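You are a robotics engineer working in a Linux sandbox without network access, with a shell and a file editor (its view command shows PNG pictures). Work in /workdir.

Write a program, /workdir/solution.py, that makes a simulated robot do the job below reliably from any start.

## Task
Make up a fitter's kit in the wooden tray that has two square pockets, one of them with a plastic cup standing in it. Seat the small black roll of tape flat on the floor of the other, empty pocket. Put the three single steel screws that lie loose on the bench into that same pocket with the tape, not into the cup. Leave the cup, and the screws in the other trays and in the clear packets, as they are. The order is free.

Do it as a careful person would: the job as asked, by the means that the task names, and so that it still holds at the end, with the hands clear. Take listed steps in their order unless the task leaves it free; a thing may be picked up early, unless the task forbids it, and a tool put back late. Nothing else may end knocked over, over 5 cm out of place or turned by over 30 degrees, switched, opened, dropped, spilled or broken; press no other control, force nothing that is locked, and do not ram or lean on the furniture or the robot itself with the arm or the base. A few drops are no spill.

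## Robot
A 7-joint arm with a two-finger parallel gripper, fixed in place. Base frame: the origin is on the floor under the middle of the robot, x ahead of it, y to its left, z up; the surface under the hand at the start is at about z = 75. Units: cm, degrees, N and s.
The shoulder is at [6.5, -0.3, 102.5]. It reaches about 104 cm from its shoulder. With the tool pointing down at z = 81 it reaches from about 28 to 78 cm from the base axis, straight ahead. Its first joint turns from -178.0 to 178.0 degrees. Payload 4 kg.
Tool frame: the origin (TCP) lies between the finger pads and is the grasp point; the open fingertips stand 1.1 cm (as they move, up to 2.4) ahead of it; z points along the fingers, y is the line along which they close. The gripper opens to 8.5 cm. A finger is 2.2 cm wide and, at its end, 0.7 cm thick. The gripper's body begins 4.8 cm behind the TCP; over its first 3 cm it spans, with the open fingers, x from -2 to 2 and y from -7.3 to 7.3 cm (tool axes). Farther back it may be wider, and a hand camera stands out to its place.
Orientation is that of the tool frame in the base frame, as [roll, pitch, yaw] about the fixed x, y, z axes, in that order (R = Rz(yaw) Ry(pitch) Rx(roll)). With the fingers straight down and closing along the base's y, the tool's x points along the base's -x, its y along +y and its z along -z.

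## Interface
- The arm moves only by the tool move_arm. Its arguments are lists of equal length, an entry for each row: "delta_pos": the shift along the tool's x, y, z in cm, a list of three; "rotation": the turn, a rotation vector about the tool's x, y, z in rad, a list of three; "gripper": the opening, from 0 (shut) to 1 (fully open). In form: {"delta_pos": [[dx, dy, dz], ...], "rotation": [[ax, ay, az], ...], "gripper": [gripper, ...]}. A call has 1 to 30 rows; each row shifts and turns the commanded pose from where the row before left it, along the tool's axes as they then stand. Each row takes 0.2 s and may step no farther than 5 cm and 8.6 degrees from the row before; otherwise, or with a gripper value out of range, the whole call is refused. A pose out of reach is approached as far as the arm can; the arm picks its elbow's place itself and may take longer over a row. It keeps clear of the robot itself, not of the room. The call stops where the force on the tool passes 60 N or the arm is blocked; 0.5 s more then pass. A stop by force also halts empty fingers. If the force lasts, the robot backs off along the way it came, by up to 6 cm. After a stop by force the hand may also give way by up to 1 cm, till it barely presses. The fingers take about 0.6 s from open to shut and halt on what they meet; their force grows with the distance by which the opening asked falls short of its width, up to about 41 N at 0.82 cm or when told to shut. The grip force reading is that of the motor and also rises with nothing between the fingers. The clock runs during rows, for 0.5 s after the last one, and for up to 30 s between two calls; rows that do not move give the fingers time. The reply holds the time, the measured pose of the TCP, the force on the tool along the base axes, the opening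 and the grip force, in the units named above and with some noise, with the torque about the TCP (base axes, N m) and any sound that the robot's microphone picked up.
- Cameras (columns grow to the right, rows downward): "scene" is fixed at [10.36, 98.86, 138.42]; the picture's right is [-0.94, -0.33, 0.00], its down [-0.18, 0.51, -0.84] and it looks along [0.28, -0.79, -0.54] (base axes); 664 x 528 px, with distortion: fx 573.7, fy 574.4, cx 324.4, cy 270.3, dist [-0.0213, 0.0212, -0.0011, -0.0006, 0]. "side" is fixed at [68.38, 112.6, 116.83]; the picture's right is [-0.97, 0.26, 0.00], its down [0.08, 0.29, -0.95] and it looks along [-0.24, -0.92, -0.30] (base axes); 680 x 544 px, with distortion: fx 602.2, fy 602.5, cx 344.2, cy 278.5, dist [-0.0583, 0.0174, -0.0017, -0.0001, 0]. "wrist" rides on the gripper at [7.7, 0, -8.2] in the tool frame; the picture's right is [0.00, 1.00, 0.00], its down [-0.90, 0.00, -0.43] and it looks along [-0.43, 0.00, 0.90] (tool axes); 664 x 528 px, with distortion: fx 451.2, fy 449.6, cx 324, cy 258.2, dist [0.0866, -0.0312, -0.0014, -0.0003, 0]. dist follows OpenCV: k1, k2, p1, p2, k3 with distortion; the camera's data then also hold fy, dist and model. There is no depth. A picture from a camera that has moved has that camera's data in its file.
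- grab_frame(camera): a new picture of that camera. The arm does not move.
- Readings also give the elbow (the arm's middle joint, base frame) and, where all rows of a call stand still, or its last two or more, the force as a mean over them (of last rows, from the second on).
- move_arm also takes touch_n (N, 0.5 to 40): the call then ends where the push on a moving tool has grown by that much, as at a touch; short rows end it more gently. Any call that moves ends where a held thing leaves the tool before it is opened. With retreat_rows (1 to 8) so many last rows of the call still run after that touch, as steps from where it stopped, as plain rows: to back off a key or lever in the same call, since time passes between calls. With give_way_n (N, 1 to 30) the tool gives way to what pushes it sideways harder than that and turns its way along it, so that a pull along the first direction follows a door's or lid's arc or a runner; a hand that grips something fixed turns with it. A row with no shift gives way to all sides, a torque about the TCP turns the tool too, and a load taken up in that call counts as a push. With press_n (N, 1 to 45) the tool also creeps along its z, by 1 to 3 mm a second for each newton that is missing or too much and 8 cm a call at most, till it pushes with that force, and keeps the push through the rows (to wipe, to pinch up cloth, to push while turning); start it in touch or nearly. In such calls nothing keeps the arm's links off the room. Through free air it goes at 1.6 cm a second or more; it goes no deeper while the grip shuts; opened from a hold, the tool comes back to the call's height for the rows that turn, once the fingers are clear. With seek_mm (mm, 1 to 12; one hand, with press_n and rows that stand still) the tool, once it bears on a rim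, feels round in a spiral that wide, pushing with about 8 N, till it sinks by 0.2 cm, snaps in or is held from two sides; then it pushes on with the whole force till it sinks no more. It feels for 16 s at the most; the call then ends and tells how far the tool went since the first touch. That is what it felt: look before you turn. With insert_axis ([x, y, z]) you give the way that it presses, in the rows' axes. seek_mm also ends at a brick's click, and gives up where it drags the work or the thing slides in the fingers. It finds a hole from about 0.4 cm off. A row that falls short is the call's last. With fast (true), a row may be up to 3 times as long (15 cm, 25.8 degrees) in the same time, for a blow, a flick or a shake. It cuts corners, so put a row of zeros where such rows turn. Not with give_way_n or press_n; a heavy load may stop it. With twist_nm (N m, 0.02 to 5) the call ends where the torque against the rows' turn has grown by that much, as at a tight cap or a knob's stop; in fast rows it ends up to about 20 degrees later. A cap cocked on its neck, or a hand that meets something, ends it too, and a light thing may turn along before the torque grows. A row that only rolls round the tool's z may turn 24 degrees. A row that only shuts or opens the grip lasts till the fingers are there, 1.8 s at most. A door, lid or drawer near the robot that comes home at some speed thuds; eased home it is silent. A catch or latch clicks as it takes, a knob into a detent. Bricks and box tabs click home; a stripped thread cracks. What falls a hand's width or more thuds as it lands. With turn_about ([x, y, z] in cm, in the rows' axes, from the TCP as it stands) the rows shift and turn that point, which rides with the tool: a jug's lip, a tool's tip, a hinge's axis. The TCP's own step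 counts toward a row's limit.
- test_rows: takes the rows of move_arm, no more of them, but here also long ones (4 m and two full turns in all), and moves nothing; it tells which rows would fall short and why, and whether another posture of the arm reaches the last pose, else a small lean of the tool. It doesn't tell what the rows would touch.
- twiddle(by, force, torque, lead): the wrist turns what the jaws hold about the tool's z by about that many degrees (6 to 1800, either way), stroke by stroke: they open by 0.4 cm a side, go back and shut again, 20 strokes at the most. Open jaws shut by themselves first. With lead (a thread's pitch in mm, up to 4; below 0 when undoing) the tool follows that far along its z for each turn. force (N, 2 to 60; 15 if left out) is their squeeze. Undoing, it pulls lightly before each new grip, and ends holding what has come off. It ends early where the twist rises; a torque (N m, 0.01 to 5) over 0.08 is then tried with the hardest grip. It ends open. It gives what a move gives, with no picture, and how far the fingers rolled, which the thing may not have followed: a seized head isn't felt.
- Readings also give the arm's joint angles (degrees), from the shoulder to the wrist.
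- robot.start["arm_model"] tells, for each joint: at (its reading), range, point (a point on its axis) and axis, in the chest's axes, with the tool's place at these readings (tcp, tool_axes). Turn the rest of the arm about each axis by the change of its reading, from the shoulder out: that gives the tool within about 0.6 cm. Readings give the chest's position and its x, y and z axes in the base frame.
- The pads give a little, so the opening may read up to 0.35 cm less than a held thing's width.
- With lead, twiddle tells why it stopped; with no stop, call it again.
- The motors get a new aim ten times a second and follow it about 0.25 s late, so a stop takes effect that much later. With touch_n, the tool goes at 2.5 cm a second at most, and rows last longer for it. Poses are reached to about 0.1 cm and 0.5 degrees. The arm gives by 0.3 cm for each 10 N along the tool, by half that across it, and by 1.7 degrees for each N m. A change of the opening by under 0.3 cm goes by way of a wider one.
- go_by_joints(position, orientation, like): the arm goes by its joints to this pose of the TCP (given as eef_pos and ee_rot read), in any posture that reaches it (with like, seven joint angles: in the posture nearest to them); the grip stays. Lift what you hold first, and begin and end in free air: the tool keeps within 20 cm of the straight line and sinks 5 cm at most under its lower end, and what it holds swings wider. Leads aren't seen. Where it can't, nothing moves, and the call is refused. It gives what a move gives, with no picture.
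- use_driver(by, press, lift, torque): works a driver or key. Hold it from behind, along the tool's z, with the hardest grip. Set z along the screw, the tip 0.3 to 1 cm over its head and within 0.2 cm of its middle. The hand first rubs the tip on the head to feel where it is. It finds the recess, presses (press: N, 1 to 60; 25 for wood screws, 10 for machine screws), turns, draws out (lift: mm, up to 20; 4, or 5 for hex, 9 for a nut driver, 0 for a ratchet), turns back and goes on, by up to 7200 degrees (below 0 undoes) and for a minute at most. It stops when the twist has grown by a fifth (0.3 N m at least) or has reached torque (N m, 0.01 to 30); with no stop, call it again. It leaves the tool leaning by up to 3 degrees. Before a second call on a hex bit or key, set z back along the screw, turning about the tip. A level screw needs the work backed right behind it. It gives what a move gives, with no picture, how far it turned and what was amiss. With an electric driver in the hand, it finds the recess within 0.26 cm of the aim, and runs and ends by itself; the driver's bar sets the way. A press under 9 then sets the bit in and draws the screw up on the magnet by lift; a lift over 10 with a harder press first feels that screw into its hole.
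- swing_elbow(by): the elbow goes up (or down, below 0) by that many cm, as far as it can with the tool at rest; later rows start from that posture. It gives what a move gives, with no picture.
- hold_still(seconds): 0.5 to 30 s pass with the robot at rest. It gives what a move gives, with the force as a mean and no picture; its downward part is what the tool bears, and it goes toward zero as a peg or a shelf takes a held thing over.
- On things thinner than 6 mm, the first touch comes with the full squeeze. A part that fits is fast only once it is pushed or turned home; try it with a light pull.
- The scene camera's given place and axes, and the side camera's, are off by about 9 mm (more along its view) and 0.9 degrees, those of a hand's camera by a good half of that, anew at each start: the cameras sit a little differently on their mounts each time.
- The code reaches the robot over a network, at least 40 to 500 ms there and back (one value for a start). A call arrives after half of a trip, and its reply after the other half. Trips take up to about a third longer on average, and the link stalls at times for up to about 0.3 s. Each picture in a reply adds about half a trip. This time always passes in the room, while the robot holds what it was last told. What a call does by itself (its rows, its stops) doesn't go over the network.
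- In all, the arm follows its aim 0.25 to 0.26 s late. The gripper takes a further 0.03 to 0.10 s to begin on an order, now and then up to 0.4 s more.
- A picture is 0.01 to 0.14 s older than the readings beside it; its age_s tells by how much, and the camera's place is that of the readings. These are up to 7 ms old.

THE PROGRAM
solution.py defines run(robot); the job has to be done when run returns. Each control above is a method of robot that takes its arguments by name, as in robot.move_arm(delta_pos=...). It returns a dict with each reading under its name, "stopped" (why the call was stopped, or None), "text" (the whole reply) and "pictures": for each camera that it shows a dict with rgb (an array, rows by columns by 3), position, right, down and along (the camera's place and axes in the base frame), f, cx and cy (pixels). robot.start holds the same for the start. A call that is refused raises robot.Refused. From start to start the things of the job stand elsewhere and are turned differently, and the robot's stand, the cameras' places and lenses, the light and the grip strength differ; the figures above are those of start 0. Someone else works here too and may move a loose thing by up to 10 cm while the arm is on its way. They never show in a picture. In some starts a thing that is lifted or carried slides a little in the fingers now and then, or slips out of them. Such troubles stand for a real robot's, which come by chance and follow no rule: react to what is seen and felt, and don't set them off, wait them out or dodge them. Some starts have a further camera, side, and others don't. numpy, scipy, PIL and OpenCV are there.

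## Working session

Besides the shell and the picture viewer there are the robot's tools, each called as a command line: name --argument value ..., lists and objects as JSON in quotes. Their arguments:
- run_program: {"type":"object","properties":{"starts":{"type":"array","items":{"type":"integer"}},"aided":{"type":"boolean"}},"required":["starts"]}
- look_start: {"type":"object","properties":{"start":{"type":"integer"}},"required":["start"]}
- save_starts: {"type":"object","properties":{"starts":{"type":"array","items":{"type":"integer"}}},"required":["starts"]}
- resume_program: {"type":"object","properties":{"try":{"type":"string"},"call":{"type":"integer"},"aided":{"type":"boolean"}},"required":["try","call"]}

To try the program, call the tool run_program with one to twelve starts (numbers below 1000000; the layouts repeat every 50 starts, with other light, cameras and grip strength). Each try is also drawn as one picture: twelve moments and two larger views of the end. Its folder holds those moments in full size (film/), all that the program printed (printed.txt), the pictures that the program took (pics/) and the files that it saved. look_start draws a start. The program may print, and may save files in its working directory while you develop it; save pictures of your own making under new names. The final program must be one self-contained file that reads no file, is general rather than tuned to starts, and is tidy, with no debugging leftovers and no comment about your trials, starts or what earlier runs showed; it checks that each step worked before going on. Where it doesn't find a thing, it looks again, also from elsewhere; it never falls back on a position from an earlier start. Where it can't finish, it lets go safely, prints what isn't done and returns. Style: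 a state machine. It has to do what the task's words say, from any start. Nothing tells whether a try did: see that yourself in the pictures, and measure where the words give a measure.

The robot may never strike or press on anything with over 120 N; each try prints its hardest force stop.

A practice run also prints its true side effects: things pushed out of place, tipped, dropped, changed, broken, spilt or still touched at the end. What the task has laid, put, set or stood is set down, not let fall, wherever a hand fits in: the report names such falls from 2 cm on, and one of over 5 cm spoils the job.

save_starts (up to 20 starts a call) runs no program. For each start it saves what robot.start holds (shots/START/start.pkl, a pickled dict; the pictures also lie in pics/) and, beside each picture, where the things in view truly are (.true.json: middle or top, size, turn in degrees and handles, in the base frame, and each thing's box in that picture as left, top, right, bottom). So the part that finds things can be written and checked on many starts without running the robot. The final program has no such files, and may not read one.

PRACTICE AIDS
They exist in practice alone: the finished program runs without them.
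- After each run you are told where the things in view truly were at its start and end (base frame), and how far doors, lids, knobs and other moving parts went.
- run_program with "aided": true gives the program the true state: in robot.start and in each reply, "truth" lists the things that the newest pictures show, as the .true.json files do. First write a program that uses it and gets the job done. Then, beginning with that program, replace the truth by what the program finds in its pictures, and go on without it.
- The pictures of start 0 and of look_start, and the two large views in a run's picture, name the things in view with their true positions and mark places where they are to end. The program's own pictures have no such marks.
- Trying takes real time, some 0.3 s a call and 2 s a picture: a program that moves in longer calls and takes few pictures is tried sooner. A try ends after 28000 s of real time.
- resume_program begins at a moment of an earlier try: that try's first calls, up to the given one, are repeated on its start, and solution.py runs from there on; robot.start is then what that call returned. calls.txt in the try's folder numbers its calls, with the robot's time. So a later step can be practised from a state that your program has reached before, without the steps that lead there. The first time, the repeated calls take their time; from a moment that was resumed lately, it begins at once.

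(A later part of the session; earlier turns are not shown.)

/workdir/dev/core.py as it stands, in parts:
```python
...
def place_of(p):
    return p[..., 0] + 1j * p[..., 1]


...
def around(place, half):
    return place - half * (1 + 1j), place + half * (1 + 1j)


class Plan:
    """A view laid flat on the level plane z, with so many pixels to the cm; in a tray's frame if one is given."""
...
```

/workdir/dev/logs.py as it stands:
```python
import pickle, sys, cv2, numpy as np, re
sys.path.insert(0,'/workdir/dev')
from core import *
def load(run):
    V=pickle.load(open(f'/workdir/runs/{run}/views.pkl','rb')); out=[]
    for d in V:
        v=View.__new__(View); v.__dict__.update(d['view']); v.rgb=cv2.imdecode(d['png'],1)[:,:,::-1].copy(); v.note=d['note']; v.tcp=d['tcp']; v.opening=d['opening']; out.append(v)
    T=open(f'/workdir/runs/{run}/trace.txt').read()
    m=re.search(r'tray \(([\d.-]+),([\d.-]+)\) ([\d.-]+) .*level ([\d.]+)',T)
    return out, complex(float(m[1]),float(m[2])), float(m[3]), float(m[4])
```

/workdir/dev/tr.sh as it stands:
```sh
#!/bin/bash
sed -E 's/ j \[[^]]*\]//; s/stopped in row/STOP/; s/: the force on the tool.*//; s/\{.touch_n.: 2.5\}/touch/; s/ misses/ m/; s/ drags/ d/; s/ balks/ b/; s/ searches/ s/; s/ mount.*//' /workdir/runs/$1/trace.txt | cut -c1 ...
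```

run_program --starts '[300,303,305,307,311,316,318,319]'

```text
start 300: the program ran to its end; ended at 410 s after 189 calls; force stops 0; side effects: none; picture: runs/024_start300/film.png
truly, at the start (base frame, cm): black insulating tape middle [24.2, 48.2, 75.9], turned 8.0 degrees; screw middle [37.6, 54.6, 75.2], turned -146.0 degrees; screw middle [33.1, 55.1, 75.2], turned -72.0 degrees; earbud case lid middle [39.9, 13.2, 77.4], turned to -0.0 degrees (shut 0.0, open 100.0); earbud case middle [39.9, 13.3, 76.0], turned -42.0 degrees; black phone middle [49.9, 10.1, 75.9], turned -71.0 degrees; green bottle cap middle [49.1, 21.2, 76.2], turned -90.0 degrees; blanking plate middle [45.4, 27.4, 76.8], turned 180.0 degrees; fennel sachet middle [50.5, 21.1, 75.4], its own corners [[46.4, 24.6, 75.4], [46.4, 17.6, 75.4], [54.5, 17.6, 75.4], [54.5, 24.6, 75.4]], 100% lying open; blanking plate middle [50.6, 25.0, 76.5], turned -180.0 degrees; spare phone middle [31.4, 23.2, 75.5], turned -82.0 degrees; blanking plate middle [51.8, 28.5, 78.2], turned -97.0 degrees; blanking plate middle [50.3, 27.7, 76.6], turned 37.0 degrees; small oil bottle middle [60.3, 14.6, 76.5], turned 111.0 degrees; blanking plate middle [57.6, 26.1, 77.4], turned 152.0 degrees; blanking plate middle [54.2, 28.9, 76.4], turned -97.0 degrees
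truly, at the end (base frame, cm): black insulating tape middle [80.1, 12.3, 76.6], turned 9.0 degrees; divided wooden tray near part top [81.5, 12.6, 75.7], turned 12.0 degrees; screw middle [85.4, 13.4, 75.9], turned 110.0 degrees; screw middle [84.6, 13.3, 75.9], turned -72.0 degrees; screw middle [84.1, 13.0, 75.9], turned 105.0 degrees; divided wooden tray middle [85.8, 13.4, 77.9], turned 12.0 degrees; plastic cup middle [90.4, 14.4, 79.5], turned -90.0 degrees; screw tray middle [79.8, 27.7, 77.9], turned -29.0 degrees; oil bottle cap middle [62.4, 15.5, 76.6], turned 111.0 degrees; clear wrapper middle [66.0, 24.4, 75.6], its own corners [[62.2, 24.5, 75.6], [66.6, 20.7, 76.4], [69.8, 24.1, 75.3], [65.3, 28.0, 76.2]], 100% lying open; small oil bottle middle [60.3, 14.6, 76.5], turned 111.0 degrees; pink string middle [62.2, 19.1, 75.4]; blanking plate middle [98.3, 17.4, 76.5], turned 32.0 degrees; blanking plate middle [100.5, 10.8, 76.1], turned 149.0 degrees; blanking plate middle [100.4, 15.3, 75.5], turned 8.0 degrees; blanking plate middle [102.4, 13.2, 76.5], turned -32.0 degrees
truly, parts that move: earbud case lid turns from 0 (shut) to 100 (open) degrees: -0 at the start, -0 to -0 on the way, -0 at the end; piano switch rocker turns from 0 (shut) to 10 (open) degrees: 0 at the start, 0 to 0 on the way, 0 at the end; piano switch rocker turns from 0 (shut) to 10 (open) degrees: 0 at the start, 0 to 0 on the way, 0 at the end; piano switch rocker turns from 0 (shut) to 10 (open) degrees: -0 at the start, -0 to -0 on the way, 0 at the end
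V | i T i i T c FAULT@(43.09,52.42) DROP i T c a s k | i p c FAULT@(38.29,55.60) DROP SEARCH | i p c a FAULT@(69.66,10.38) DROP SEARCH | i p c a s k | i p c a s k | i p c a s k | .

start 303: the program ran to its end; ended at 441 s after 222 calls; force stops 0; side effects: none; picture: runs/024_start303/film.png
truly, at the start (base frame, cm): black insulating tape middle [34.3, 43.2, 75.9], turned -146.0 degrees; screw middle [45.6, 40.8, 75.2], turned 89.0 degrees; screw middle [37.8, 73.6, 75.2], turned 58.0 degrees; screw middle [48.7, 65.4, 75.2], turned -92.0 degrees; spare phone middle [36.4, 28.2, 75.5], turned -82.0 degrees; earbud case lid middle [44.9, 18.2, 77.4], turned to -0.0 degrees (shut 0.0, open 100.0); blanking plate middle [50.4, 32.4, 76.8], turned 180.0 degrees; earbud case middle [44.9, 18.3, 76.0], turned -42.0 degrees; green bottle cap middle [54.1, 26.2, 76.2], turned -90.0 degrees; blanking plate middle [56.8, 33.5, 78.2], turned -97.0 degrees; blanking plate middle [55.3, 32.7, 76.6], turned 37.0 degrees; blanking plate middle [55.6, 30.0, 76.5], turned -180.0 degrees; fennel sachet middle [55.5, 26.1, 75.4], its own corners [[51.4, 29.6, 75.4], [51.4, 22.6, 75.4], [59.5, 22.6, 75.4], [59.5, 29.6, 75.4]], 100% lying open; blanking plate middle [59.2, 33.9, 76.4], turned -97.0 degrees
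truly, at the end (base frame, cm): black insulating tape middle [84.5, 17.5, 76.6], turned 159.0 degrees; divided wooden tray near part top [86.1, 17.8, 75.7], turned 11.0 degrees; screw middle [87.6, 18.0, 75.9], turned 99.0 degrees; screw middle [89.0, 18.3, 75.9], turned 99.0 degrees; screw middle [88.3, 18.2, 75.9], turned -82.0 degrees; divided wooden tray middle [90.4, 18.6, 77.9], turned 11.0 degrees; plastic cup middle [95.0, 19.5, 79.5], turned -91.0 degrees; screw tray middle [84.8, 32.7, 77.9], turned -29.0 degrees; oil bottle cap middle [67.4, 20.5, 76.6], turned 111.0 degrees; clear wrapper middle [71.0, 29.4, 75.6], its own corners [[67.2, 29.5, 75.6], [71.6, 25.7, 76.4], [74.8, 29.1, 75.3], [70.3, 33.0, 76.2]], 100% lying open; small oil bottle middle [65.3, 19.6, 76.5], turned 111.0 degrees; pink string middle [67.2, 24.1, 75.4]; blanking plate middle [103.3, 22.4, 76.5], turned 32.0 degrees; blanking plate middle [105.5, 15.8, 76.1], turned 149.0 degrees; blanking plate middle [105.4, 20.3, 75.5], turned 8.0 degrees; piano switch rocker middle [77.5, 39.2, 76.6], turned to -0.0 degrees (shut 0.0, open 10.0)
truly, parts that move: earbud case lid turns from 0 (shut) to 100 (open) degrees: -0 at the start, -0 to -0 on the way, -0 at the end; piano switch rocker turns from 0 (shut) to 10 (open) degrees: 0 at the start, 0 to 0 on the way, -0 at the end; piano switch rocker turns from 0 (shut) to 10 (open) degrees: 0 at the start, 0 to 0 on the way, 0 at the end; piano switch rocker turns from 0 (shut) to 10 (open) degrees: 0 at the start, 0 to 0 on the way, 0 at the end
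V | i T c FAULT@(40.04,52.44) DROP i T c a s k | i p c FAULT@(54.58,50.17) DROP SEARCH | i d i d i p c a FAULT@(75.53,15.58) DROP SEARCH | i d i p c a s k | i d i p c a s k | i p c a s k | .

start 305: the program ran to its end; ended at 403 s after 215 calls; force stops 0; side effects: none; picture: runs/024_start305/film.png
truly, at the start (base frame, cm): black insulating tape middle [30.1, 56.3, 75.9], turned -156.0 degrees; divided wooden tray near part top [86.5, 12.7, 75.7], turned 11.0 degrees; screw middle [49.9, 61.5, 75.2], turned 126.0 degrees; screw middle [33.5, 70.2, 75.2], turned 48.0 degrees; screw middle [38.9, 43.2, 75.2], turned 157.0 degrees; spare phone middle [36.4, 23.2, 75.5], turned -82.0 degrees
truly, at the end (base frame, cm): black insulating tape middle [84.8, 12.5, 76.6], turned -169.0 degrees; divided wooden tray near part top [86.3, 12.8, 75.7], turned 11.0 degrees; screw middle [88.5, 13.1, 75.9], turned 97.0 degrees; screw middle [89.0, 13.3, 75.9], turned -78.0 degrees; screw middle [88.7, 13.1, 76.3], turned 83.0 degrees; divided wooden tray middle [90.6, 13.6, 77.9], turned 11.0 degrees; plastic cup middle [95.3, 14.5, 79.5], turned -90.0 degrees; screw tray middle [84.8, 27.7, 77.9], turned -29.0 degrees; oil bottle cap middle [67.4, 15.5, 76.6], turned 111.0 degrees; clear wrapper middle [70.9, 24.4, 75.6], its own corners [[67.2, 24.5, 75.6], [71.6, 20.7, 76.4], [74.8, 24.1, 75.3], [70.3, 28.1, 76.2]], 100% lying open; small oil bottle middle [65.3, 14.7, 76.5], turned 111.0 degrees; pink string middle [67.2, 19.1, 75.4]; blanking plate middle [103.3, 17.4, 76.5], turned 32.0 degrees; blanking plate middle [105.5, 10.8, 76.1], turned 149.0 degrees; blanking plate middle [105.4, 15.3, 75.5], turned 8.0 degrees; piano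 switch rocker middle [77.5, 34.2, 76.6], turned to -0.0 degrees (shut 0.0, open 10.0)
truly, parts that move: earbud case lid turns from 0 (shut) to 100 (open) degrees: -0 at the start, -0 to -0 on the way, -0 at the end; piano switch rocker turns from 0 (shut) to 10 (open) degrees: -0 at the start, -0 to -0 on the way, -0 at the end; piano switch rocker turns from 0 (shut) to 10 (open) degrees: 0 at the start, 0 to 0 on the way, 0 at the end; piano switch rocker turns from 0 (shut) to 10 (open) degrees: 0 at the start, 0 to 0 on the way, 0 at the end; piano switch rocker turns from 0 (shut) to 10 (open) degrees: 0 at the start, 0 to 0 on the way, 0 at the end
V | i T i i T c FAULT@(36.55,58.92) DROP i i T c a s k | i d i p c a s k | i d i p c a FAULT@(75.49,10.37) DROP SEARCH | i p c FAULT@(75.13,9.95) DROP SEARCH | i p c a s k | i p c a s k | .

start 307: the program ran to its end; ended at 500 s after 242 calls; force stops 0; side effects: none; picture: runs/024_start307/film.png
truly, at the start (base frame, cm): black insulating tape middle [30.7, 40.0, 75.9], turned -6.0 degrees; screw middle [44.5, 33.4, 75.2], turned 21.0 degrees; screw middle [38.5, 50.5, 75.2], turned 115.0 degrees; screw middle [39.6, 55.9, 75.2], turned 83.0 degrees; earbud case lid middle [39.9, 13.2, 77.4], turned to -0.0 degrees (shut 0.0, open 100.0); earbud case middle [39.9, 13.3, 76.0], turned -42.0 degrees; black phone middle [49.9, 10.1, 75.9], turned -71.0 degrees; jute sacking middle [52.4, -9.4, 76.0], its own corners [[32.2, 13.5, 75.3], [41.9, -39.6, 75.2], [74.9, -33.6, 75.4], [64.6, 17.3, 75.4]], 70% lying open; green bottle cap middle [49.1, 21.2, 76.2], turned -90.0 degrees; spare phone middle [31.4, 23.2, 75.5], turned -82.0 degrees; fennel sachet middle [50.5, 21.1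, 75.4], its own corners [[46.4, 24.6, 75.4], [46.4, 17.6, 75.4], [54.5, 17.6, 75.4], [54.5, 24.6, 75.4]], 100% lying open; small oil bottle middle [60.3, 14.6, 76.5], turned 111.0 degrees; blanking plate middle [45.4, 27.4, 76.8], turned 180.0 degrees; blanking plate middle [50.6, 25.0, 76.5], turned -180.0 degrees
truly, at the end (base frame, cm): black insulating tape middle [80.0, 12.8, 76.6], turned -60.0 degrees; divided wooden tray near part top [81.4, 12.8, 75.7], turned 11.0 degrees; screw middle [83.8, 13.4, 75.9], turned -77.0 degrees; screw middle [83.7, 13.2, 76.4], turned 108.0 degrees; screw middle [84.3, 13.4, 75.9], turned 100.0 degrees; divided wooden tray middle [85.7, 13.6, 77.9], turned 11.0 degrees; plastic cup middle [90.4, 14.5, 79.5], turned -91.0 degrees; screw tray middle [79.8, 27.7, 77.9], turned -29.0 degrees; oil bottle cap middle [62.4, 15.5, 76.6], turned 111.0 degrees; pink string middle [63.9, 17.2, 75.4]; clear wrapper middle [65.6, 24.5, 75.4], its own corners [[61.8, 24.2, 75.2], [66.6, 21.0, 76.4], [69.5, 24.6, 75.3], [64.5, 28.2, 75.5]], 100% lying open; small oil bottle middle [60.3, 14.6, 76.5], turned 111.0 degrees; blanking plate middle [98.3, 17.4, 76.5], turned 32.0 degrees; blanking plate middle [100.5, 10.8, 76.1], turned 149.0 degrees; blanking plate middle [100.4, 15.3, 75.5], turned 8.0 degrees; blanking plate middle [102.4, 13.2, 76.5], turned -32.0 degrees
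truly, parts that move: earbud case lid turns from 0 (shut) to 100 (open) degrees: -0 at the start, -0 to -0 on the way, -0 at the end; piano switch rocker turns from 0 (shut) to 10 (open) degrees: 0 at the start, 0 to 0 on the way, 0 at the end; piano switch rocker turns from 0 (shut) to 10 (open) degrees: 0 at the start, 0 to 0 on the way, 0 at the end; piano switch rocker turns from 0 (shut) to 10 (open) degrees: -0 at the start, -0 to -0 on the way, 0 at the end; piano switch rocker turns from 0 (shut) to 10 (open) degrees: 0 at the start, 0 to 0 on the way, 0 at the end; piano switch rocker turns from 0 (shut) to 10 (open) degrees: 0 at the start, 0 to 0 on the way, 0 at the end; piano switch rocker turns from 0 (shut) to 10 (open) degrees: 0 at the start, 0 to 0 on the way, 0 at the end; piano switch rocker turns from 0 (shut) to 10 (open) degrees: -0 at the start, -0 to -0 on the way, -0 at the end
V | i T c FAULT@(65.47,24.39) DROP i T c a s k | i p c a s k | i p c FAULT@(44.48,33.39) DROP SEARCH | i p c FAULT@(67.89,16.49) DROP SEARCH | i p i d i SEARCH | i p c a s k | i p c a s k | .

start 311: the program ran to its end; ended at 372 s after 193 calls; force stops 0; side effects: none; picture: runs/024_start311/film.png
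truly, at the start (base frame, cm): black insulating tape middle [29.2, 27.3, 75.9], turned 103.0 degrees; screw middle [45.0, 54.4, 75.2], turned -47.0 degrees; screw middle [45.9, 67.3, 75.2], turned -145.0 degrees; screw middle [26.1, 33.2, 75.2], turned 63.0 degrees; blanking plate middle [45.4, 22.4, 76.8], turned 180.0 degrees; spare phone middle [31.4, 18.2, 75.5], turned -82.0 degrees; blanking plate middle [51.8, 23.5, 78.2], turned -97.0 degrees; blanking plate middle [50.3, 22.7, 76.6], turned 37.0 degrees; blanking plate middle [50.6, 20.0, 76.5], turned -180.0 degrees; green bottle cap middle [49.1, 16.2, 76.2], turned -90.0 degrees; blanking plate middle [54.2, 23.9, 76.4], turned -97.0 degrees; earbud case lid middle [39.9, 8.2, 77.4], turned to -0.0 degrees (shut 0.0, open 100.0); fennel sachet middle [50.5, 16.1, 75.4], its own corners [[46.4, 19.6, 75.4], [46.4, 12.6, 75.4], [54.5, 12.6, 75.4], [54.5, 19.6, 75.4]], 100% lying open; earbud case middle [39.9, 8.3, 76.0], turned -42.0 degrees; blanking plate middle [57.6, 21.1, 77.4], turned 152.0 degrees; socket insert middle [57.1, 22.2, 76.0], turned 7.0 degrees
truly, at the end (base frame, cm): black insulating tape middle [80.1, 7.7, 76.6], turned 63.0 degrees; divided wooden tray near part top [81.4, 7.9, 75.7], turned 10.0 degrees; screw middle [84.0, 8.5, 75.9], turned -83.0 degrees; screw middle [83.3, 8.3, 75.9], turned 97.0 degrees; screw middle [84.7, 8.4, 75.9], turned 91.0 degrees; divided wooden tray middle [85.7, 8.7, 77.9], turned 10.0 degrees; plastic cup middle [90.3, 9.5, 79.5], turned -91.0 degrees; screw tray middle [79.8, 22.7, 77.9], turned -29.0 degrees; oil bottle cap middle [62.4, 10.5, 76.6], turned 111.0 degrees; clear wrapper middle [66.0, 19.4, 75.6], its own corners [[62.2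, 19.5, 75.6], [66.6, 15.7, 76.4], [69.8, 19.1, 75.3], [65.3, 23.0, 76.2]], 100% lying open; blanking plate middle [98.3, 12.4, 76.5], turned 32.0 degrees; small oil bottle middle [60.3, 9.6, 76.5], turned 111.0 degrees; pink string middle [62.2, 14.1, 75.4]; blanking plate middle [100.5, 5.8, 76.1], turned 149.0 degrees; blanking plate middle [100.4, 10.3, 75.5], turned 8.0 degrees; piano switch rocker middle [72.5, 29.2, 76.6], turned to -0.0 degrees (shut 0.0, open 10.0)
truly, parts that move: earbud case lid turns from 0 (shut) to 100 (open) degrees: -0 at the start, -0 to -0 on the way, -0 at the end; piano switch rocker turns from 0 (shut) to 10 (open) degrees: 0 at the start, 0 to 0 on the way, 0 at the end; piano switch rocker turns from 0 (shut) to 10 (open) degrees: 0 at the start, 0 to 0 on the way, 0 at the end; piano switch rocker turns from 0 (shut) to 10 (open) degrees: -0 at the start, -0 to -0 on the way, -0 at the end; piano switch rocker turns from 0 (shut) to 10 (open) degrees: -0 at the start, -0 to -0 on the way, -0 at the end; piano switch rocker turns from 0 (shut) to 10 (open) degrees: -0 at the start, -0 to -0 on the way, -0 at the end; piano switch rocker turns from 0 (shut) to 10 (open) degrees: 0 at the start, 0 to 0 on the way, 0 at the end
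V | i T c FAULT@(41.69,42.21) DROP i T c a s k | i p c a s k | i p c FAULT@(45.07,54.27) DROP SEARCH | i p c FAULT@(48.50,47.67) DROP SEARCH | i p c a s k | i d i d i p c a s k | .

start 316: the program ran to its end; ended at 796 s after 364 calls; force stops 0; side effects: none; picture: runs/024_start316/film.png
truly, at the start (base frame, cm): black insulating tape middle [25.2, 27.3, 75.9], turned -27.0 degrees; screw middle [45.1, 37.0, 75.2], turned -162.0 degrees; screw middle [39.4, 38.7, 75.2], turned 21.0 degrees; screw middle [36.8, 45.7, 75.2], turned -153.0 degrees; earbud case lid middle [39.9, 8.2, 77.4], turned to -0.0 degrees (shut 0.0, open 100.0); black phone middle [49.9, 5.1, 75.9], turned -71.0 degrees; earbud case middle [39.9, 8.4, 76.0], turned -42.0 degrees; green bottle cap middle [49.1, 16.2, 76.2], turned -90.0 degrees; small oil bottle middle [60.3, 9.7, 76.5], turned 111.0 degrees; fennel sachet middle [50.5, 16.1, 75.4], its own corners [[46.4, 19.6, 75.4], [46.4, 12.6, 75.4], [54.5, 12.6, 75.4], [54.5, 19.6, 75.4]], 100% lying open; blanking plate middle [50.6, 20.0, 76.5], turned -180.0 degrees; oil bottle cap middle [62.4, 10.5, 76.6], turned 111.0 degrees; jute sacking middle [52.4, -14.4, 76.0], its own corners [[32.2, 8.5, 75.3], [41.9, -44.6, 75.2], [74.9, -38.6, 75.4], [64.6, 12.4, 75.4]], 70% lying open; blanking plate middle [51.8, 23.5, 78.2], turned -97.0 degrees; blanking plate middle [45.4, 22.4, 76.8], turned 180.0 degrees; blanking plate middle [50.3, 22.7, 76.6], turned 37.0 degrees
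truly, at the end (base frame, cm): black insulating tape middle [80.2, 7.6, 76.6], turned -68.0 degrees; divided wooden tray near part top [81.5, 7.8, 75.7], turned 11.0 degrees; screw middle [63.3, 15.2, 75.4], turned 85.0 degrees; screw middle [83.6, 8.5, 75.9], turned -90.0 degrees; screw middle [84.3, 8.5, 75.9], turned -82.0 degrees; oil bottle cap middle [62.2, 10.6, 76.6], turned 114.0 degrees; small oil bottle middle [60.1, 9.7, 76.5], turned 114.0 degrees; pink string middle [60.8, 13.3, 75.4]; blanking plate middle [57.6, 21.1, 77.4], turned 152.0 degrees; clear wrapper middle [68.1, 20.2, 76.2], its own corners [[68.7, 18.4, 75.8], [66.6, 18.1, 75.3], [70.4, 20.3, 76.1], [68.2, 22.3, 77.3]], 44% lying open; black phone middle [49.9, 5.1, 75.9], turned -71.0 degrees; socket insert middle [57.1, 22.2, 76.0], turned 7.0 degrees; green bottle cap middle [49.1, 16.2, 76.2], turned -90.0 degrees; fennel sachet middle [50.5, 16.1, 75.4], its own corners [[46.4, 19.6, 75.4], [46.4, 12.6, 75.4], [54.5, 12.6, 75.4], [54.5, 19.6, 75.4]], 100% lying open; blanking plate middle [51.8, 23.5, 78.2], turned -97.0 degrees; blanking plate middle [50.6, 20.0, 76.5], turned -180.0 degrees
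truly, parts that move: earbud case lid turns from 0 (shut) to 100 (open) degrees: -0 at the start, -0 to -0 on the way, -0 at the end; piano switch rocker turns from 0 (shut) to 10 (open) degrees: 0 at the start, 0 to 0 on the way, 0 at the end; piano switch rocker turns from 0 (shut) to 10 (open) degrees: 0 at the start, 0 to 0 on the way, 0 at the end; piano switch rocker turns from 0 (shut) to 10 (open) degrees: -0 at the start, -0 to -0 on the way, 0 at the end; piano switch rocker turns from 0 (shut) to 10 (open) degrees: -0 at the start, -0 to -0 on the way, -0 at the end; piano switch rocker turns from 0 (shut) to 10 (open) degrees: -0 at the start, -0 to -0 on the way, -0 at the end; piano switch rocker turns from 0 (shut) to 10 (open) degrees: 0 at the start, 0 to 0 on the way, 0 at the end; piano switch rocker turns from 0 (shut) to 10 (open) degrees: 0 at the start, 0 to 0 on the way, 0 at the end
Not done: only 2 of 3 screws are in the pocket.
V | i T c FAULT@(40.07,48.22) DROP i T DROP i T c a s k | i p c FAULT@(41.27,52.44) DROP SEARCH | i p c a s k | i p c a s k | i p c DROP SEARCH | i p i d i SEARCH | i p i d i SEARCH | i p i SEARCH | i p i SEARCH .

start 318: the program ran to its end; ended at 378 s after 191 calls; force stops 0; side effects: none; picture: runs/024_start318/film.png
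truly, at the start (base frame, cm): black insulating tape middle [30.4, 58.7, 75.9], turned 146.0 degrees; screw middle [37.4, 65.8, 75.2], turned -100.0 degrees; screw middle [36.2, 52.8, 75.2], turned -111.0 degrees; screw middle [32.1, 35.0, 75.2], turned -116.0 degrees; spare phone middle [36.4, 23.2, 75.5], turned -82.0 degrees; blanking plate middle [50.4, 27.4, 76.8], turned 180.0 degrees; earbud case lid middle [44.9, 13.2, 77.4], turned to -0.0 degrees (shut 0.0, open 100.0); blanking plate middle [56.8, 28.5, 78.2], turned -97.0 degrees; blanking plate middle [55.3, 27.7, 76.6], turned 37.0 degrees; earbud case middle [44.9, 13.3, 76.0], turned -42.0 degrees; blanking plate middle [55.6, 25.0, 76.5], turned -180.0 degrees; green bottle cap middle [54.1, 21.2, 76.2], turned -90.0 degrees; blanking plate middle [59.2, 28.9, 76.4], turned -97.0 degrees; fennel sachet middle [55.5, 21.1, 75.4], its own corners [[51.4, 24.6, 75.4], [51.4, 17.6, 75.4], [59.5, 17.6, 75.4], [59.5, 24.6, 75.4]], 100% lying open; blanking plate middle [62.6, 26.1, 77.4], turned 152.0 degrees; socket insert middle [62.1, 27.2, 76.0], turned 7.0 degrees
truly, at the end (base frame, cm): black insulating tape middle [84.9, 12.0, 76.6], turned 83.0 degrees; divided wooden tray near part top [86.2, 12.4, 75.7], turned 12.0 degrees; screw middle [88.7, 13.1, 75.9], turned -81.0 degrees; screw middle [89.3, 13.0, 75.9], turned -75.0 degrees; screw middle [88.2, 12.9, 75.9], turned -88.0 degrees; divided wooden tray middle [90.5, 13.3, 77.9], turned 12.0 degrees; plastic cup middle [95.1, 14.2, 79.5], turned -89.0 degrees; screw tray middle [84.8, 27.7, 77.9], turned -29.0 degrees; oil bottle cap middle [67.4, 15.5, 76.6], turned 111.0 degrees; clear wrapper middle [71.0, 24.4, 75.6], its own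 corners [[67.2, 24.5, 75.6], [71.6, 20.7, 76.4], [74.8, 24.1, 75.3], [70.3, 28.0, 76.2]], 100% lying open; blanking plate middle [103.3, 17.4, 76.5], turned 32.0 degrees; small oil bottle middle [65.3, 14.6, 76.5], turned 111.0 degrees; pink string middle [67.2, 19.1, 75.4]; blanking plate middle [105.5, 10.8, 76.1], turned 149.0 degrees; blanking plate middle [105.4, 15.3, 75.5], turned 8.0 degrees; piano switch rocker middle [77.5, 34.2, 76.6], turned to -0.0 degrees (shut 0.0, open 10.0)
truly, parts that move: earbud case lid turns from 0 (shut) to 100 (open) degrees: -0 at the start, -0 to -0 on the way, -0 at the end; piano switch rocker turns from 0 (shut) to 10 (open) degrees: -0 at the start, -0 to -0 on the way, -0 at the end; piano switch rocker turns from 0 (shut) to 10 (open) degrees: 0 at the start, 0 to 0 on the way, 0 at the end; piano switch rocker turns from 0 (shut) to 10 (open) degrees: 0 at the start, 0 to 0 on the way, 0 at the end
V | i T c a FAULT@(75.26,10.47) DROP i T c a s k | i p c FAULT@(38.11,55.56) DROP SEARCH | i p c FAULT@(38.09,56.94) DROP SEARCH | i p c a s k | i p c a s k | i d i p c a s k | .

start 319: the program ran to its end; ended at 450 s after 243 calls; force stops 0; side effects: none; picture: runs/024_start319/film.png
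truly, at the start (base frame, cm): black insulating tape middle [31.9, 54.9, 75.9], turned 180.0 degrees; divided wooden tray near part top [81.5, 12.7, 75.7], turned 11.0 degrees; screw middle [36.4, 31.4, 75.2], turned -49.0 degrees; screw middle [45.8, 56.6, 75.2], turned 164.0 degrees; screw middle [43.8, 44.8, 75.2], turned 52.0 degrees; earbud case lid middle [39.9, 13.2, 77.4], turned to -0.0 degrees (shut 0.0, open 100.0); black phone middle [49.9, 10.1, 75.9], turned -71.0 degrees; earbud case middle [39.9, 13.3, 76.0], turned -42.0 degrees; green bottle cap middle [49.1, 21.2, 76.2], turned -90.0 degrees; small oil bottle middle [60.3, 14.6, 76.5], turned 111.0 degrees; fennel sachet middle [50.5, 21.1, 75.4], its own corners [[46.4, 24.6, 75.4], [46.4, 17.6, 75.4], [54.5, 17.6, 75.4], [54.5, 24.6, 75.4]], 100% lying open; blanking plate middle [50.6, 25.0, 76.5], turned -180.0 degrees; oil bottle cap middle [62.4, 15.5, 76.6], turned 111.0 degrees; blanking plate middle [51.8, 28.5, 78.2], turned -97.0 degrees; blanking plate middle [45.4, 27.4, 76.8], turned 180.0 degrees; jute sacking middle [52.4, -9.4, 76.0], its own corners [[32.2, 13.5, 75.3], [41.9, -39.6, 75.2], [74.9, -33.6, 75.4], [64.6, 17.3, 75.4]], 70% lying open
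truly, at the end (base frame, cm): black insulating tape middle [80.1, 12.4, 76.6], turned 118.0 degrees; divided wooden tray near part top [81.4, 12.8, 75.7], turned 11.0 degrees; screw middle [83.9, 13.5, 75.9], turned -80.0 degrees; screw middle [83.4, 13.3, 75.9], turned 97.0 degrees; screw middle [84.5, 13.2, 75.9], turned 95.0 degrees; divided wooden tray middle [85.7, 13.6, 77.9], turned 11.0 degrees; plastic cup middle [90.4, 14.5, 79.5], turned -91.0 degrees; screw tray middle [79.8, 27.7, 77.9], turned -29.0 degrees; oil bottle cap middle [62.4, 15.5, 76.6], turned 111.0 degrees; clear wrapper middle [66.0, 24.4, 75.6], its own corners [[62.2, 24.5, 75.6], [66.6, 20.7, 76.4], [69.8, 24.1, 75.3], [65.3, 28.0, 76.2]], 100% lying open; blanking plate middle [98.3, 17.4, 76.5], turned 32.0 degrees; small oil bottle middle [60.3, 14.6, 76.5], turned 111.0 degrees; pink string middle [62.2, 19.1, 75.4]; blanking plate middle [100.5, 10.8, 76.1], turned 149.0 degrees; blanking plate middle [100.4, 15.3, 75.5], turned 8.0 degrees; piano switch rocker middle [72.5, 34.2, 76.6], turned to -0.0 degrees (shut 0.0, open 10.0)
truly, parts that move: earbud case lid turns from 0 (shut) to 100 (open) degrees: -0 at the start, -0 to -0 on the way, -0 at the end; piano switch rocker turns from 0 (shut) to 10 (open) degrees: 0 at the start, 0 to 0 on the way, 0 at the end; piano switch rocker turns from 0 (shut) to 10 (open) degrees: 0 at the start, 0 to 0 on the way, 0 at the end; piano switch rocker turns from 0 (shut) to 10 (open) degrees: 0 at the start, 0 to 0 on the way, -0 at the end
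V | i T c FAULT@(33.32,57.91) DROP i T c DROP i | SEARCH | i T c a s k | i p c FAULT@(46.83,48.30) DROP SEARCH | i p i d i p c FAULT@(48.30,47.58) DROP SEARCH | i p c a s k | i p c a s k | i p i d i p c a s k | .
```

```bash
cd /workdir; dev/tr.sh 024_start316 | awk '/^AFTER_DROP/{n++} n>=4 || p {print} ' | grep -v "^   t.*open 8\.[45]" | head -130; dev/tr.sh 024_start316 | grep -B12 "^AFTER_DROP" | tail -14
```

```text
AFTER_DROP m 0 d 0 b 0 s 0 in 2
SEARCH m 0 d 0 b 0 s 0 in 2
   t312 tip [67.57 16.04 97.2 ] err 0.48 F [-0.4, 1.1, -0.9] open 1.51/0N  
  sightings (66.47,14.31) 0.47* cpu 21.5
CHOOSE m 0 d 0 b 0 s 1 in 2
  target (66.47,14.31) 70 s0.47 *
INSPECT m 0 d 0 b 0 s 1 in 2
  target (66.37,14.37) 73 s0.20 *
PINCH_SCREW m 0 d 0 b 0 s 1 in 2
   t360 tip [66.39 14.31 81.65] err 0.09 F [0.3, 0.3, -0.5] open 2.97/0N  
   t363 tip [66.47 14.37 75.98] err 0.10 F [-0.2, -0.8, -0.3] open 2.97/0N touch 
   t365 tip [66.5  14.43 75.48] err 1.08 F [-0.9, 0.6, 1.6] open 2.97/0N touch STOP 5
   t366 tip [66.4  14.34 75.46] err 0.14 F [1.7, 0.7, 2.0] open 1.68/3N  
   t368 tip [66.4  14.34 75.46] err 0.06 F [0.0, 0.4, 2.8] open 2.86/0N  
   t370 tip [66.37 14.32 81.61] err 0.11 F [-0.1, 0.3, 0.0] open 2.87/0N  
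INSPECT m 1 d 0 b 0 s 1 in 2
   t372 tip [66.38 14.32 85.52] err 0.03 F [-0.6, 0.0, 0.2] open 2.87/0N  
  target (66.39,14.46) 72 s0.20 *
DRAG_SCREW m 1 d 0 b 0 s 1 in 2
   t377 tip [69.2  13.65 81.72] err 0.03 F [0.1, -0.1, 0.1] open 0.01/21N  
   t381 tip [69.22 13.71 75.88] err 0.16 F [-0.2, -0.1, 0.1] open 0.01/21N touch 
   t383 tip [69.2  13.64 75.17] err 0.76 F [-0.2, -0.2, 0.7] open 0.01/21N touch STOP 7
   t385 tip [65.59 14.7  75.16] err 0.08 F [0.9, -0.3, 2.2] open 0.01/21N {'press_n': 2} 
   t386 tip [66.21 14.51 77.09] err 0.09 F [-0.3, -0.3, -0.2] open 0.01/21N  
INSPECT m 1 d 1 b 0 s 1 in 2
   t388 tip [66.2  14.51 85.51] err 0.01 F [0.4, 0.5, 0.7] open 0.01/21N  
  target (63.99,15.17) 72 s0.20 
SEARCH m 1 d 1 b 0 s 1 in 2
  sightings (61.54,14.64) 0.26* (58.65,13.18) 0.26* (56.92,13.33) 0.25* (65.03,13.19) 0.22* (66.35,12.31) 0.21* (64.88,9.66) 0.20* (79.81,59.65) 0.22 
CHOOSE m 1 d 1 b 0 s 2 in 2
  target (61.54,14.64) 13 s0.26 *
INSPECT m 0 d 0 b 0 s 2 in 2
  target (62.03,14.57) 0 s0.06 *
PINCH_SCREW m 0 d 0 b 0 s 2 in 2
   t505 tip [62.03 14.58 81.56] err 0.14 F [-0.1, -0.2, -0.2] open 2.88/0N  
   t508 tip [62.11 14.52 76.11] err 0.14 F [0.2, 0.5, 0.3] open 2.88/0N touch 
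   t510 tip [62.09 14.53 75.57] err 1.18 F [0.4, -0.9, 0.2] open 2.81/0N touch STOP 5
   t516 tip [62.1  14.53 75.53] err 0.01 F [0.2, -0.2, 0.1] open 1.59/0N  
   t517 tip [62.1  14.54 75.59] err 0.01 F [-1.0, 0.7, 0.3] open 2.90/0N  
   t519 tip [61.92 14.57 81.72] err 0.12 F [0.2, -0.2, 0.0] open 2.90/0N  
INSPECT m 1 d 0 b 0 s 2 in 2
   t520 tip [61.93 14.61 85.48] err 0.05 F [0.8, -0.7, 0.0] open 2.90/0N  
  target (61.99,14.61) 4 s0.07 *
DRAG_SCREW m 1 d 0 b 0 s 2 in 2
   t527 tip [64.82 14.62 81.69] err 0.07 F [0.9, -1.0, -0.2] open 0.00/20N  
   t530 tip [64.92 14.61 76.04] err 0.04 F [-0.3, 0.0, -0.1] open 0.00/20N touch 
   t532 tip [64.97 14.61 75.59] err 1.18 F [0.1, 0.4, 0.5] open 0.00/21N touch STOP 5
   t534 tip [61.24 14.65 75.51] err 0.09 F [-0.4, 0.3, 0.4] open 0.00/20N {'press_n': 2} 
   t535 tip [61.87 14.67 77.53] err 0.04 F [-0.1, -0.2, 0.1] open 0.00/21N  
INSPECT m 1 d 1 b 0 s 2 in 2
   t537 tip [61.89 14.72 85.33] err 0.18 F [0.0, 0.0, -0.7] open 0.00/21N  
  target (59.49,14.63) 4 s0.07 
SEARCH m 1 d 1 b 0 s 2 in 2
  sightings (65.31,12.49) 0.44* (57.56,13.05) 0.34* (55.96,13.18) 0.27* (58.09,9.52) 0.26* (62.28,14.09) 0.22* (48.26,12.48) 0.16* (79.80,59.65) 0.21 
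CHOOSE m 1 d 1 b 0 s 3 in 2
  target (65.31,12.49) 161 s0.44 *
INSPECT m 0 d 0 b 0 s 3 in 2
  target (65.31,12.49) 161 s0.44 *
PINCH_SCREW m 0 d 0 b 0 s 3 in 2
   t652 tip [65.3  12.48 81.77] err 0.07 F [0.1, 0.0, -0.2] open 2.91/0N  
   t656 tip [65.32 12.46 75.9 ] err 0.10 F [-0.2, 1.2, -0.7] open 2.91/0N touch 
   t658 tip [65.33 12.46 75.46] err 1.06 F [-0.7, -0.1, 1.5] open 2.91/0N touch STOP 5
   t659 tip [65.34 12.52 75.48] err 0.11 F [0.6, 0.9, 2.7] open 1.40/0N  
   t661 tip [65.34 12.51 75.5 ] err 0.05 F [0.0, -0.6, 1.6] open 2.88/0N  
   t663 tip [65.29 12.49 81.67] err 0.04 F [-0.6, -0.3, 0.2] open 2.88/0N  
INSPECT m 1 d 0 b 0 s 3 in 2
   t664 tip [65.36 12.52 85.55] err 0.10 F [0.1, -0.8, 0.3] open 2.88/0N  
  target (65.31,12.49) 161 s0.44 *
SEARCH m 1 d 0 b 0 s 3 in 2
  sightings (64.78,9.46) 0.36* (57.83,12.92) 0.33* (56.08,12.60) 0.32* (62.14,14.31) 0.24* (65.42,12.25) 0.32* (79.85,59.63) 0.22 (95.01,15.06) 0.27* 
CHOOSE m 1 d 0 b 0 s 4 in 2
  target (64.78,9.46) 90 s0.36 *
INSPECT m 0 d 0 b 0 s 4 in 2
  target (64.78,9.46) 90 s0.36 *
PINCH_SCREW m 0 d 0 b 0 s 4 in 2
   t779 tip [64.66  9.56 81.72] err 0.16 F [-0.5, 0.8, 0.3] open 2.88/0N  
   t782 tip [64.88  9.35 75.93] err 0.16 F [0.2, 0.6, -0.3] open 2.88/0N touch 
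   t784 tip [64.89  9.49 75.47] err 1.08 F [0.7, 0.4, 1.5] open 2.88/0N touch STOP 5
   t786 tip [64.89  9.47 75.44] err 0.04 F [0.3, -0.2, 2.6] open 1.48/0N  
   t787 tip [64.88  9.48 75.46] err 0.05 F [0.5, -0.1, 1.7] open 2.85/0N  
   t789 tip [64.81  9.46 81.64] err 0.07 F [0.4, 0.4, -0.3] open 2.85/0N  
INSPECT m 1 d 0 b 0 s 4 in 2
   t790 tip [64.75  9.5  85.51] err 0.07 F [-0.3, 1.0, 0.1] open 2.85/0N  
  target (64.78,9.46) 90 s0.36 *
SEARCH m 1 d 0 b 0 s 4 in 2
  sightings (57.83,12.92) 0.33* (56.08,12.60) 0.32* (62.14,14.31) 0.24* (65.42,12.25) 0.32* (79.85,59.63) 0.22 (95.01,15.06) 0.27* (21.07,35.24) 0.26*
FINISH m 1 d 0 b 0 s 4 in 2
--
   t289 tip [43.57 35.55 87.23] err 0.26 F [-0.4, 1.3, 0.5] open 8.50/0N  
  target (45.16,36.98) 18 s0.44 
PINCH_SCREW m 0 d 0 b 0 s 0 in 2
   t294 tip [45.22 37.05 81.63] err 0.11 F [0.5, 0.6, -0.3] open 2.98/0N  
   t297 tip [45.08 37.09 76.07] err 0.15 F [0.0, 0.6, -0.2] open 2.98/0N touch 
   t300 tip [45.05 37.02 75.08] err 0.69 F [-0.8, -0.5, 0.8] open 2.90/0N touch STOP 7
   t301 tip [45.07 37.03 75.04] err 0.03 F [-0.1, 1.1, -0.7] open 1.82/5N  
   t303 tip [45.11 36.88 81.57] err 0.13 F [0.5, -0.1, -0.1] open 1.82/5N  
CARRY m 0 d 0 b 0 s 0 in 2
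   t304 tip [45.19 36.87 82.77] err 0.09 F [-0.2, -0.4, -0.5] open 1.82/5N  
   t307 tip [52.52 43.87 82.89] err 0.13 F [-0.4, 0.2, -0.2] open 1.82/5N  
   t310 tip [67.79 15.6  82.89] err 10.09 F [1.2, -2.3, -0.4] open 1.51/0N  STOP 14: the held thing left the tool; t
AFTER_DROP m 0 d 0 b 0 s 0 in 2
```

```bash
cd /workdir; dev/tr.sh 024_start307 | awk '/^AFTER_DROP/{n++} n>=3' | grep -v "^   t.*open 8\.[45]" | head -60; grep -n "view" runs/024_start316/trace.txt | wc -l
```

```text
AFTER_DROP m 0 d 0 b 0 s 1 in 1
SEARCH m 0 d 0 b 0 s 0 in 1
   t245 tip [67.96 16.6  97.19] err 0.11 F [-0.2, 0.2, -0.3] open 1.55/0N  
  sightings (68.15,16.13) 0.41* (43.47,33.26) 0.45 cpu 19.5
CHOOSE m 0 d 0 b 0 s 1 in 1
  target (68.15,16.13) 95 s0.41 *
INSPECT m 0 d 0 b 0 s 1 in 1
  target (68.18,16.14) 97 s0.06 *
PINCH_SCREW m 0 d 0 b 0 s 1 in 1
   t288 tip [68.16 16.28 81.63] err 0.15 F [-0.2, -0.1, 0.3] open 2.88/0N  
   t292 tip [68.15 16.25 76.09] err 0.13 F [0.8, -0.1, -0.1] open 2.88/0N touch 
   t294 tip [68.19 16.21 75.49] err 1.08 F [0.0, -0.2, 1.8] open 2.88/0N touch STOP 6
   t296 tip [68.17 16.21 75.5 ] err 0.07 F [0.1, 1.2, 1.8] open 1.61/0N  
   t297 tip [68.21 16.14 75.48] err 0.10 F [0.6, -0.9, 0.3] open 2.88/0N  
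   t299 tip [68.17 16.2  81.56] err 0.17 F [-0.5, 0.3, -0.7] open 2.88/0N  
INSPECT m 1 d 0 b 0 s 1 in 1
   t300 tip [68.14 16.02 85.78] err 0.32 F [0.2, -0.2, -0.2] open 2.88/0N  
  target (68.22,16.10) 97 s0.08 *
DRAG_SCREW m 1 d 0 b 0 s 1 in 1
   t306 tip [66.81 18.67 81.7 ] err 0.06 F [-0.1, 0.6, -0.2] open 0.00/24N  
   t309 tip [66.87 18.74 76.  ] err 0.15 F [0.4, -0.5, -0.6] open 0.00/25N touch 
   t311 tip [66.8  18.72 75.48] err 1.07 F [-0.8, -0.1, 0.7] open 0.00/24N touch STOP 5
   t313 tip [68.61 15.43 75.47] err 0.10 F [-0.8, 0.4, 2.9] open 0.00/24N {'press_n': 2} 
   t314 tip [68.32 16.01 77.28] err 0.21 F [-0.3, -0.8, -0.2] open 0.00/24N  
INSPECT m 1 d 1 b 0 s 1 in 1
   t316 tip [68.35 16.01 85.5 ] err 0.02 F [-0.3, 0.0, -1.1] open 0.00/24N  
  target (69.45,13.93) 97 s0.08 
SEARCH m 1 d 1 b 0 s 1 in 1
  sightings (43.47,33.30) 0.55 (69.66,15.24) 0.47* (64.50,17.85) 0.37* (59.74,17.78) 0.26* (63.25,17.87) 0.24* (68.92,23.68) 0.19* (68.31,14.23) 0.18*
CHOOSE m 1 d 1 b 0 s 2 in 1
  target (43.47,33.30) 14 s0.55 
INSPECT m 0 d 0 b 0 s 2 in 1
  target (43.44,33.29) 15 s0.51 
PINCH_SCREW m 0 d 0 b 0 s 2 in 1
   t428 tip [43.31 33.09 81.69] err 0.24 F [0.8, -0.5, 0.9] open 2.90/0N  
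   t432 tip [43.34 33.2  76.  ] err 0.13 F [0.6, 0.2, 0.3] open 2.90/0N touch 
   t434 tip [43.44 33.38 74.98] err 0.58 F [-0.3, 0.1, 0.2] open 2.90/0N touch STOP 7
   t435 tip [43.45 33.39 74.98] err 0.06 F [-0.4, -0.9, 1.2] open 1.80/5N  
   t437 tip [43.33 33.47 81.64] err 0.20 F [0.9, 0.0, 0.2] open 1.80/5N  
CARRY m 0 d 0 b 0 s 2 in 1
   t438 tip [43.3  33.39 82.88] err 0.11 F [-0.1, -0.4, 0.1] open 1.80/5N  
   t441 tip [54.06 43.   82.65] err 0.16 F [0.3, -1.1, 0.0] open 1.80/5N  
   t445 tip [69.72 10.48 82.76] err 0.15 F [-1.0, -0.4, 0.3] open 1.80/5N  
AIM m 0 d 0 b 0 s 2 in 1
   t447 tip [70.62 10.8  85.68] err 0.19 F [0.1, 0.8, 0.0] open 1.80/4N  
  tray (81.28,12.77) 10.7 s0.72 c0.00 level 75.21 offset -0.50
SET_DOWN m 0 d 0 b 0 s 2 in 1
   t451 tip [83.4  13.13 79.94] err 0.08 F [0.4, -0.6, 0.3] open 1.80/5N  
   t454 tip [83.96 13.34 76.15] err 0.06 F [0.2, -0.2, 0.2] open 1.80/5N touch 
   t455 tip [83.96 13.29 76.28] err 0.02 F [0.0, -1.4, 1.0] open 2.35/0N  
   t456 tip [83.92 13.23 82.81] err 0.06 F [-0.1, 0.9, -0.1] open 2.35/0N  
CHECK_POCKET m 0 d 0 b 0 s 2 in 1
   t458 tip [83.54 13.13 85.6 ] err 0.14 F [0.1, -0.4, 0.2] open 2.35/0N  
  sightings (69.66,15.24) 0.47* (64.50,17.85) 0.37* (59.74,17.78) 0.26* (63.25,17.87) 0.24* (68.92,23.68) 0.19* (68.31,14.23) 0.18* cpu 0.4
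  tray (81.38,12.85) 10.6 s0.77 c0.67 level 75.21 offset -0.50
CHOOSE m 0 d 0 b 0 s 0 in 2
  target (69.66,15.24) 89 s0.47 *
INSPECT m 0 d 0 b 0 s 0 in 2
  target (69.66,15.24) 89 s0.47 *
PINCH_SCREW m 0 d 0 b 0 s 0 in 2
80
```

```bash
cd /workdir; cat > tmp/t.py <<'E'
import sys,re; sys.path.insert(0,'/workdir/dev')
from logs import *
rows=[]
for run,c in (('024_start316',65+14.5j),('024_start307',68+16j)):
    views,place,heading,level=load(run)
    A=[v for v in views if v.note=='inspect' and abs(place_of(v.tcp)-c)<7][:4] if '316' in run else [v for v in views if v.note=='inspect' and abs(place_of(v.tcp)-c)<7][:4]
    row=[Plan(v,level+0.1,24,around(c,7)).rgb[::-1,::-1] for v in A]
    while len(row)<4: row.append(row[0]*0)
    rows.append(np.hstack(row))
cv2.imwrite('tmp/a.png',np.vstack(rows)[:,:,::-1])
E
python3 tmp/t.py
```

```text
(no output)
```

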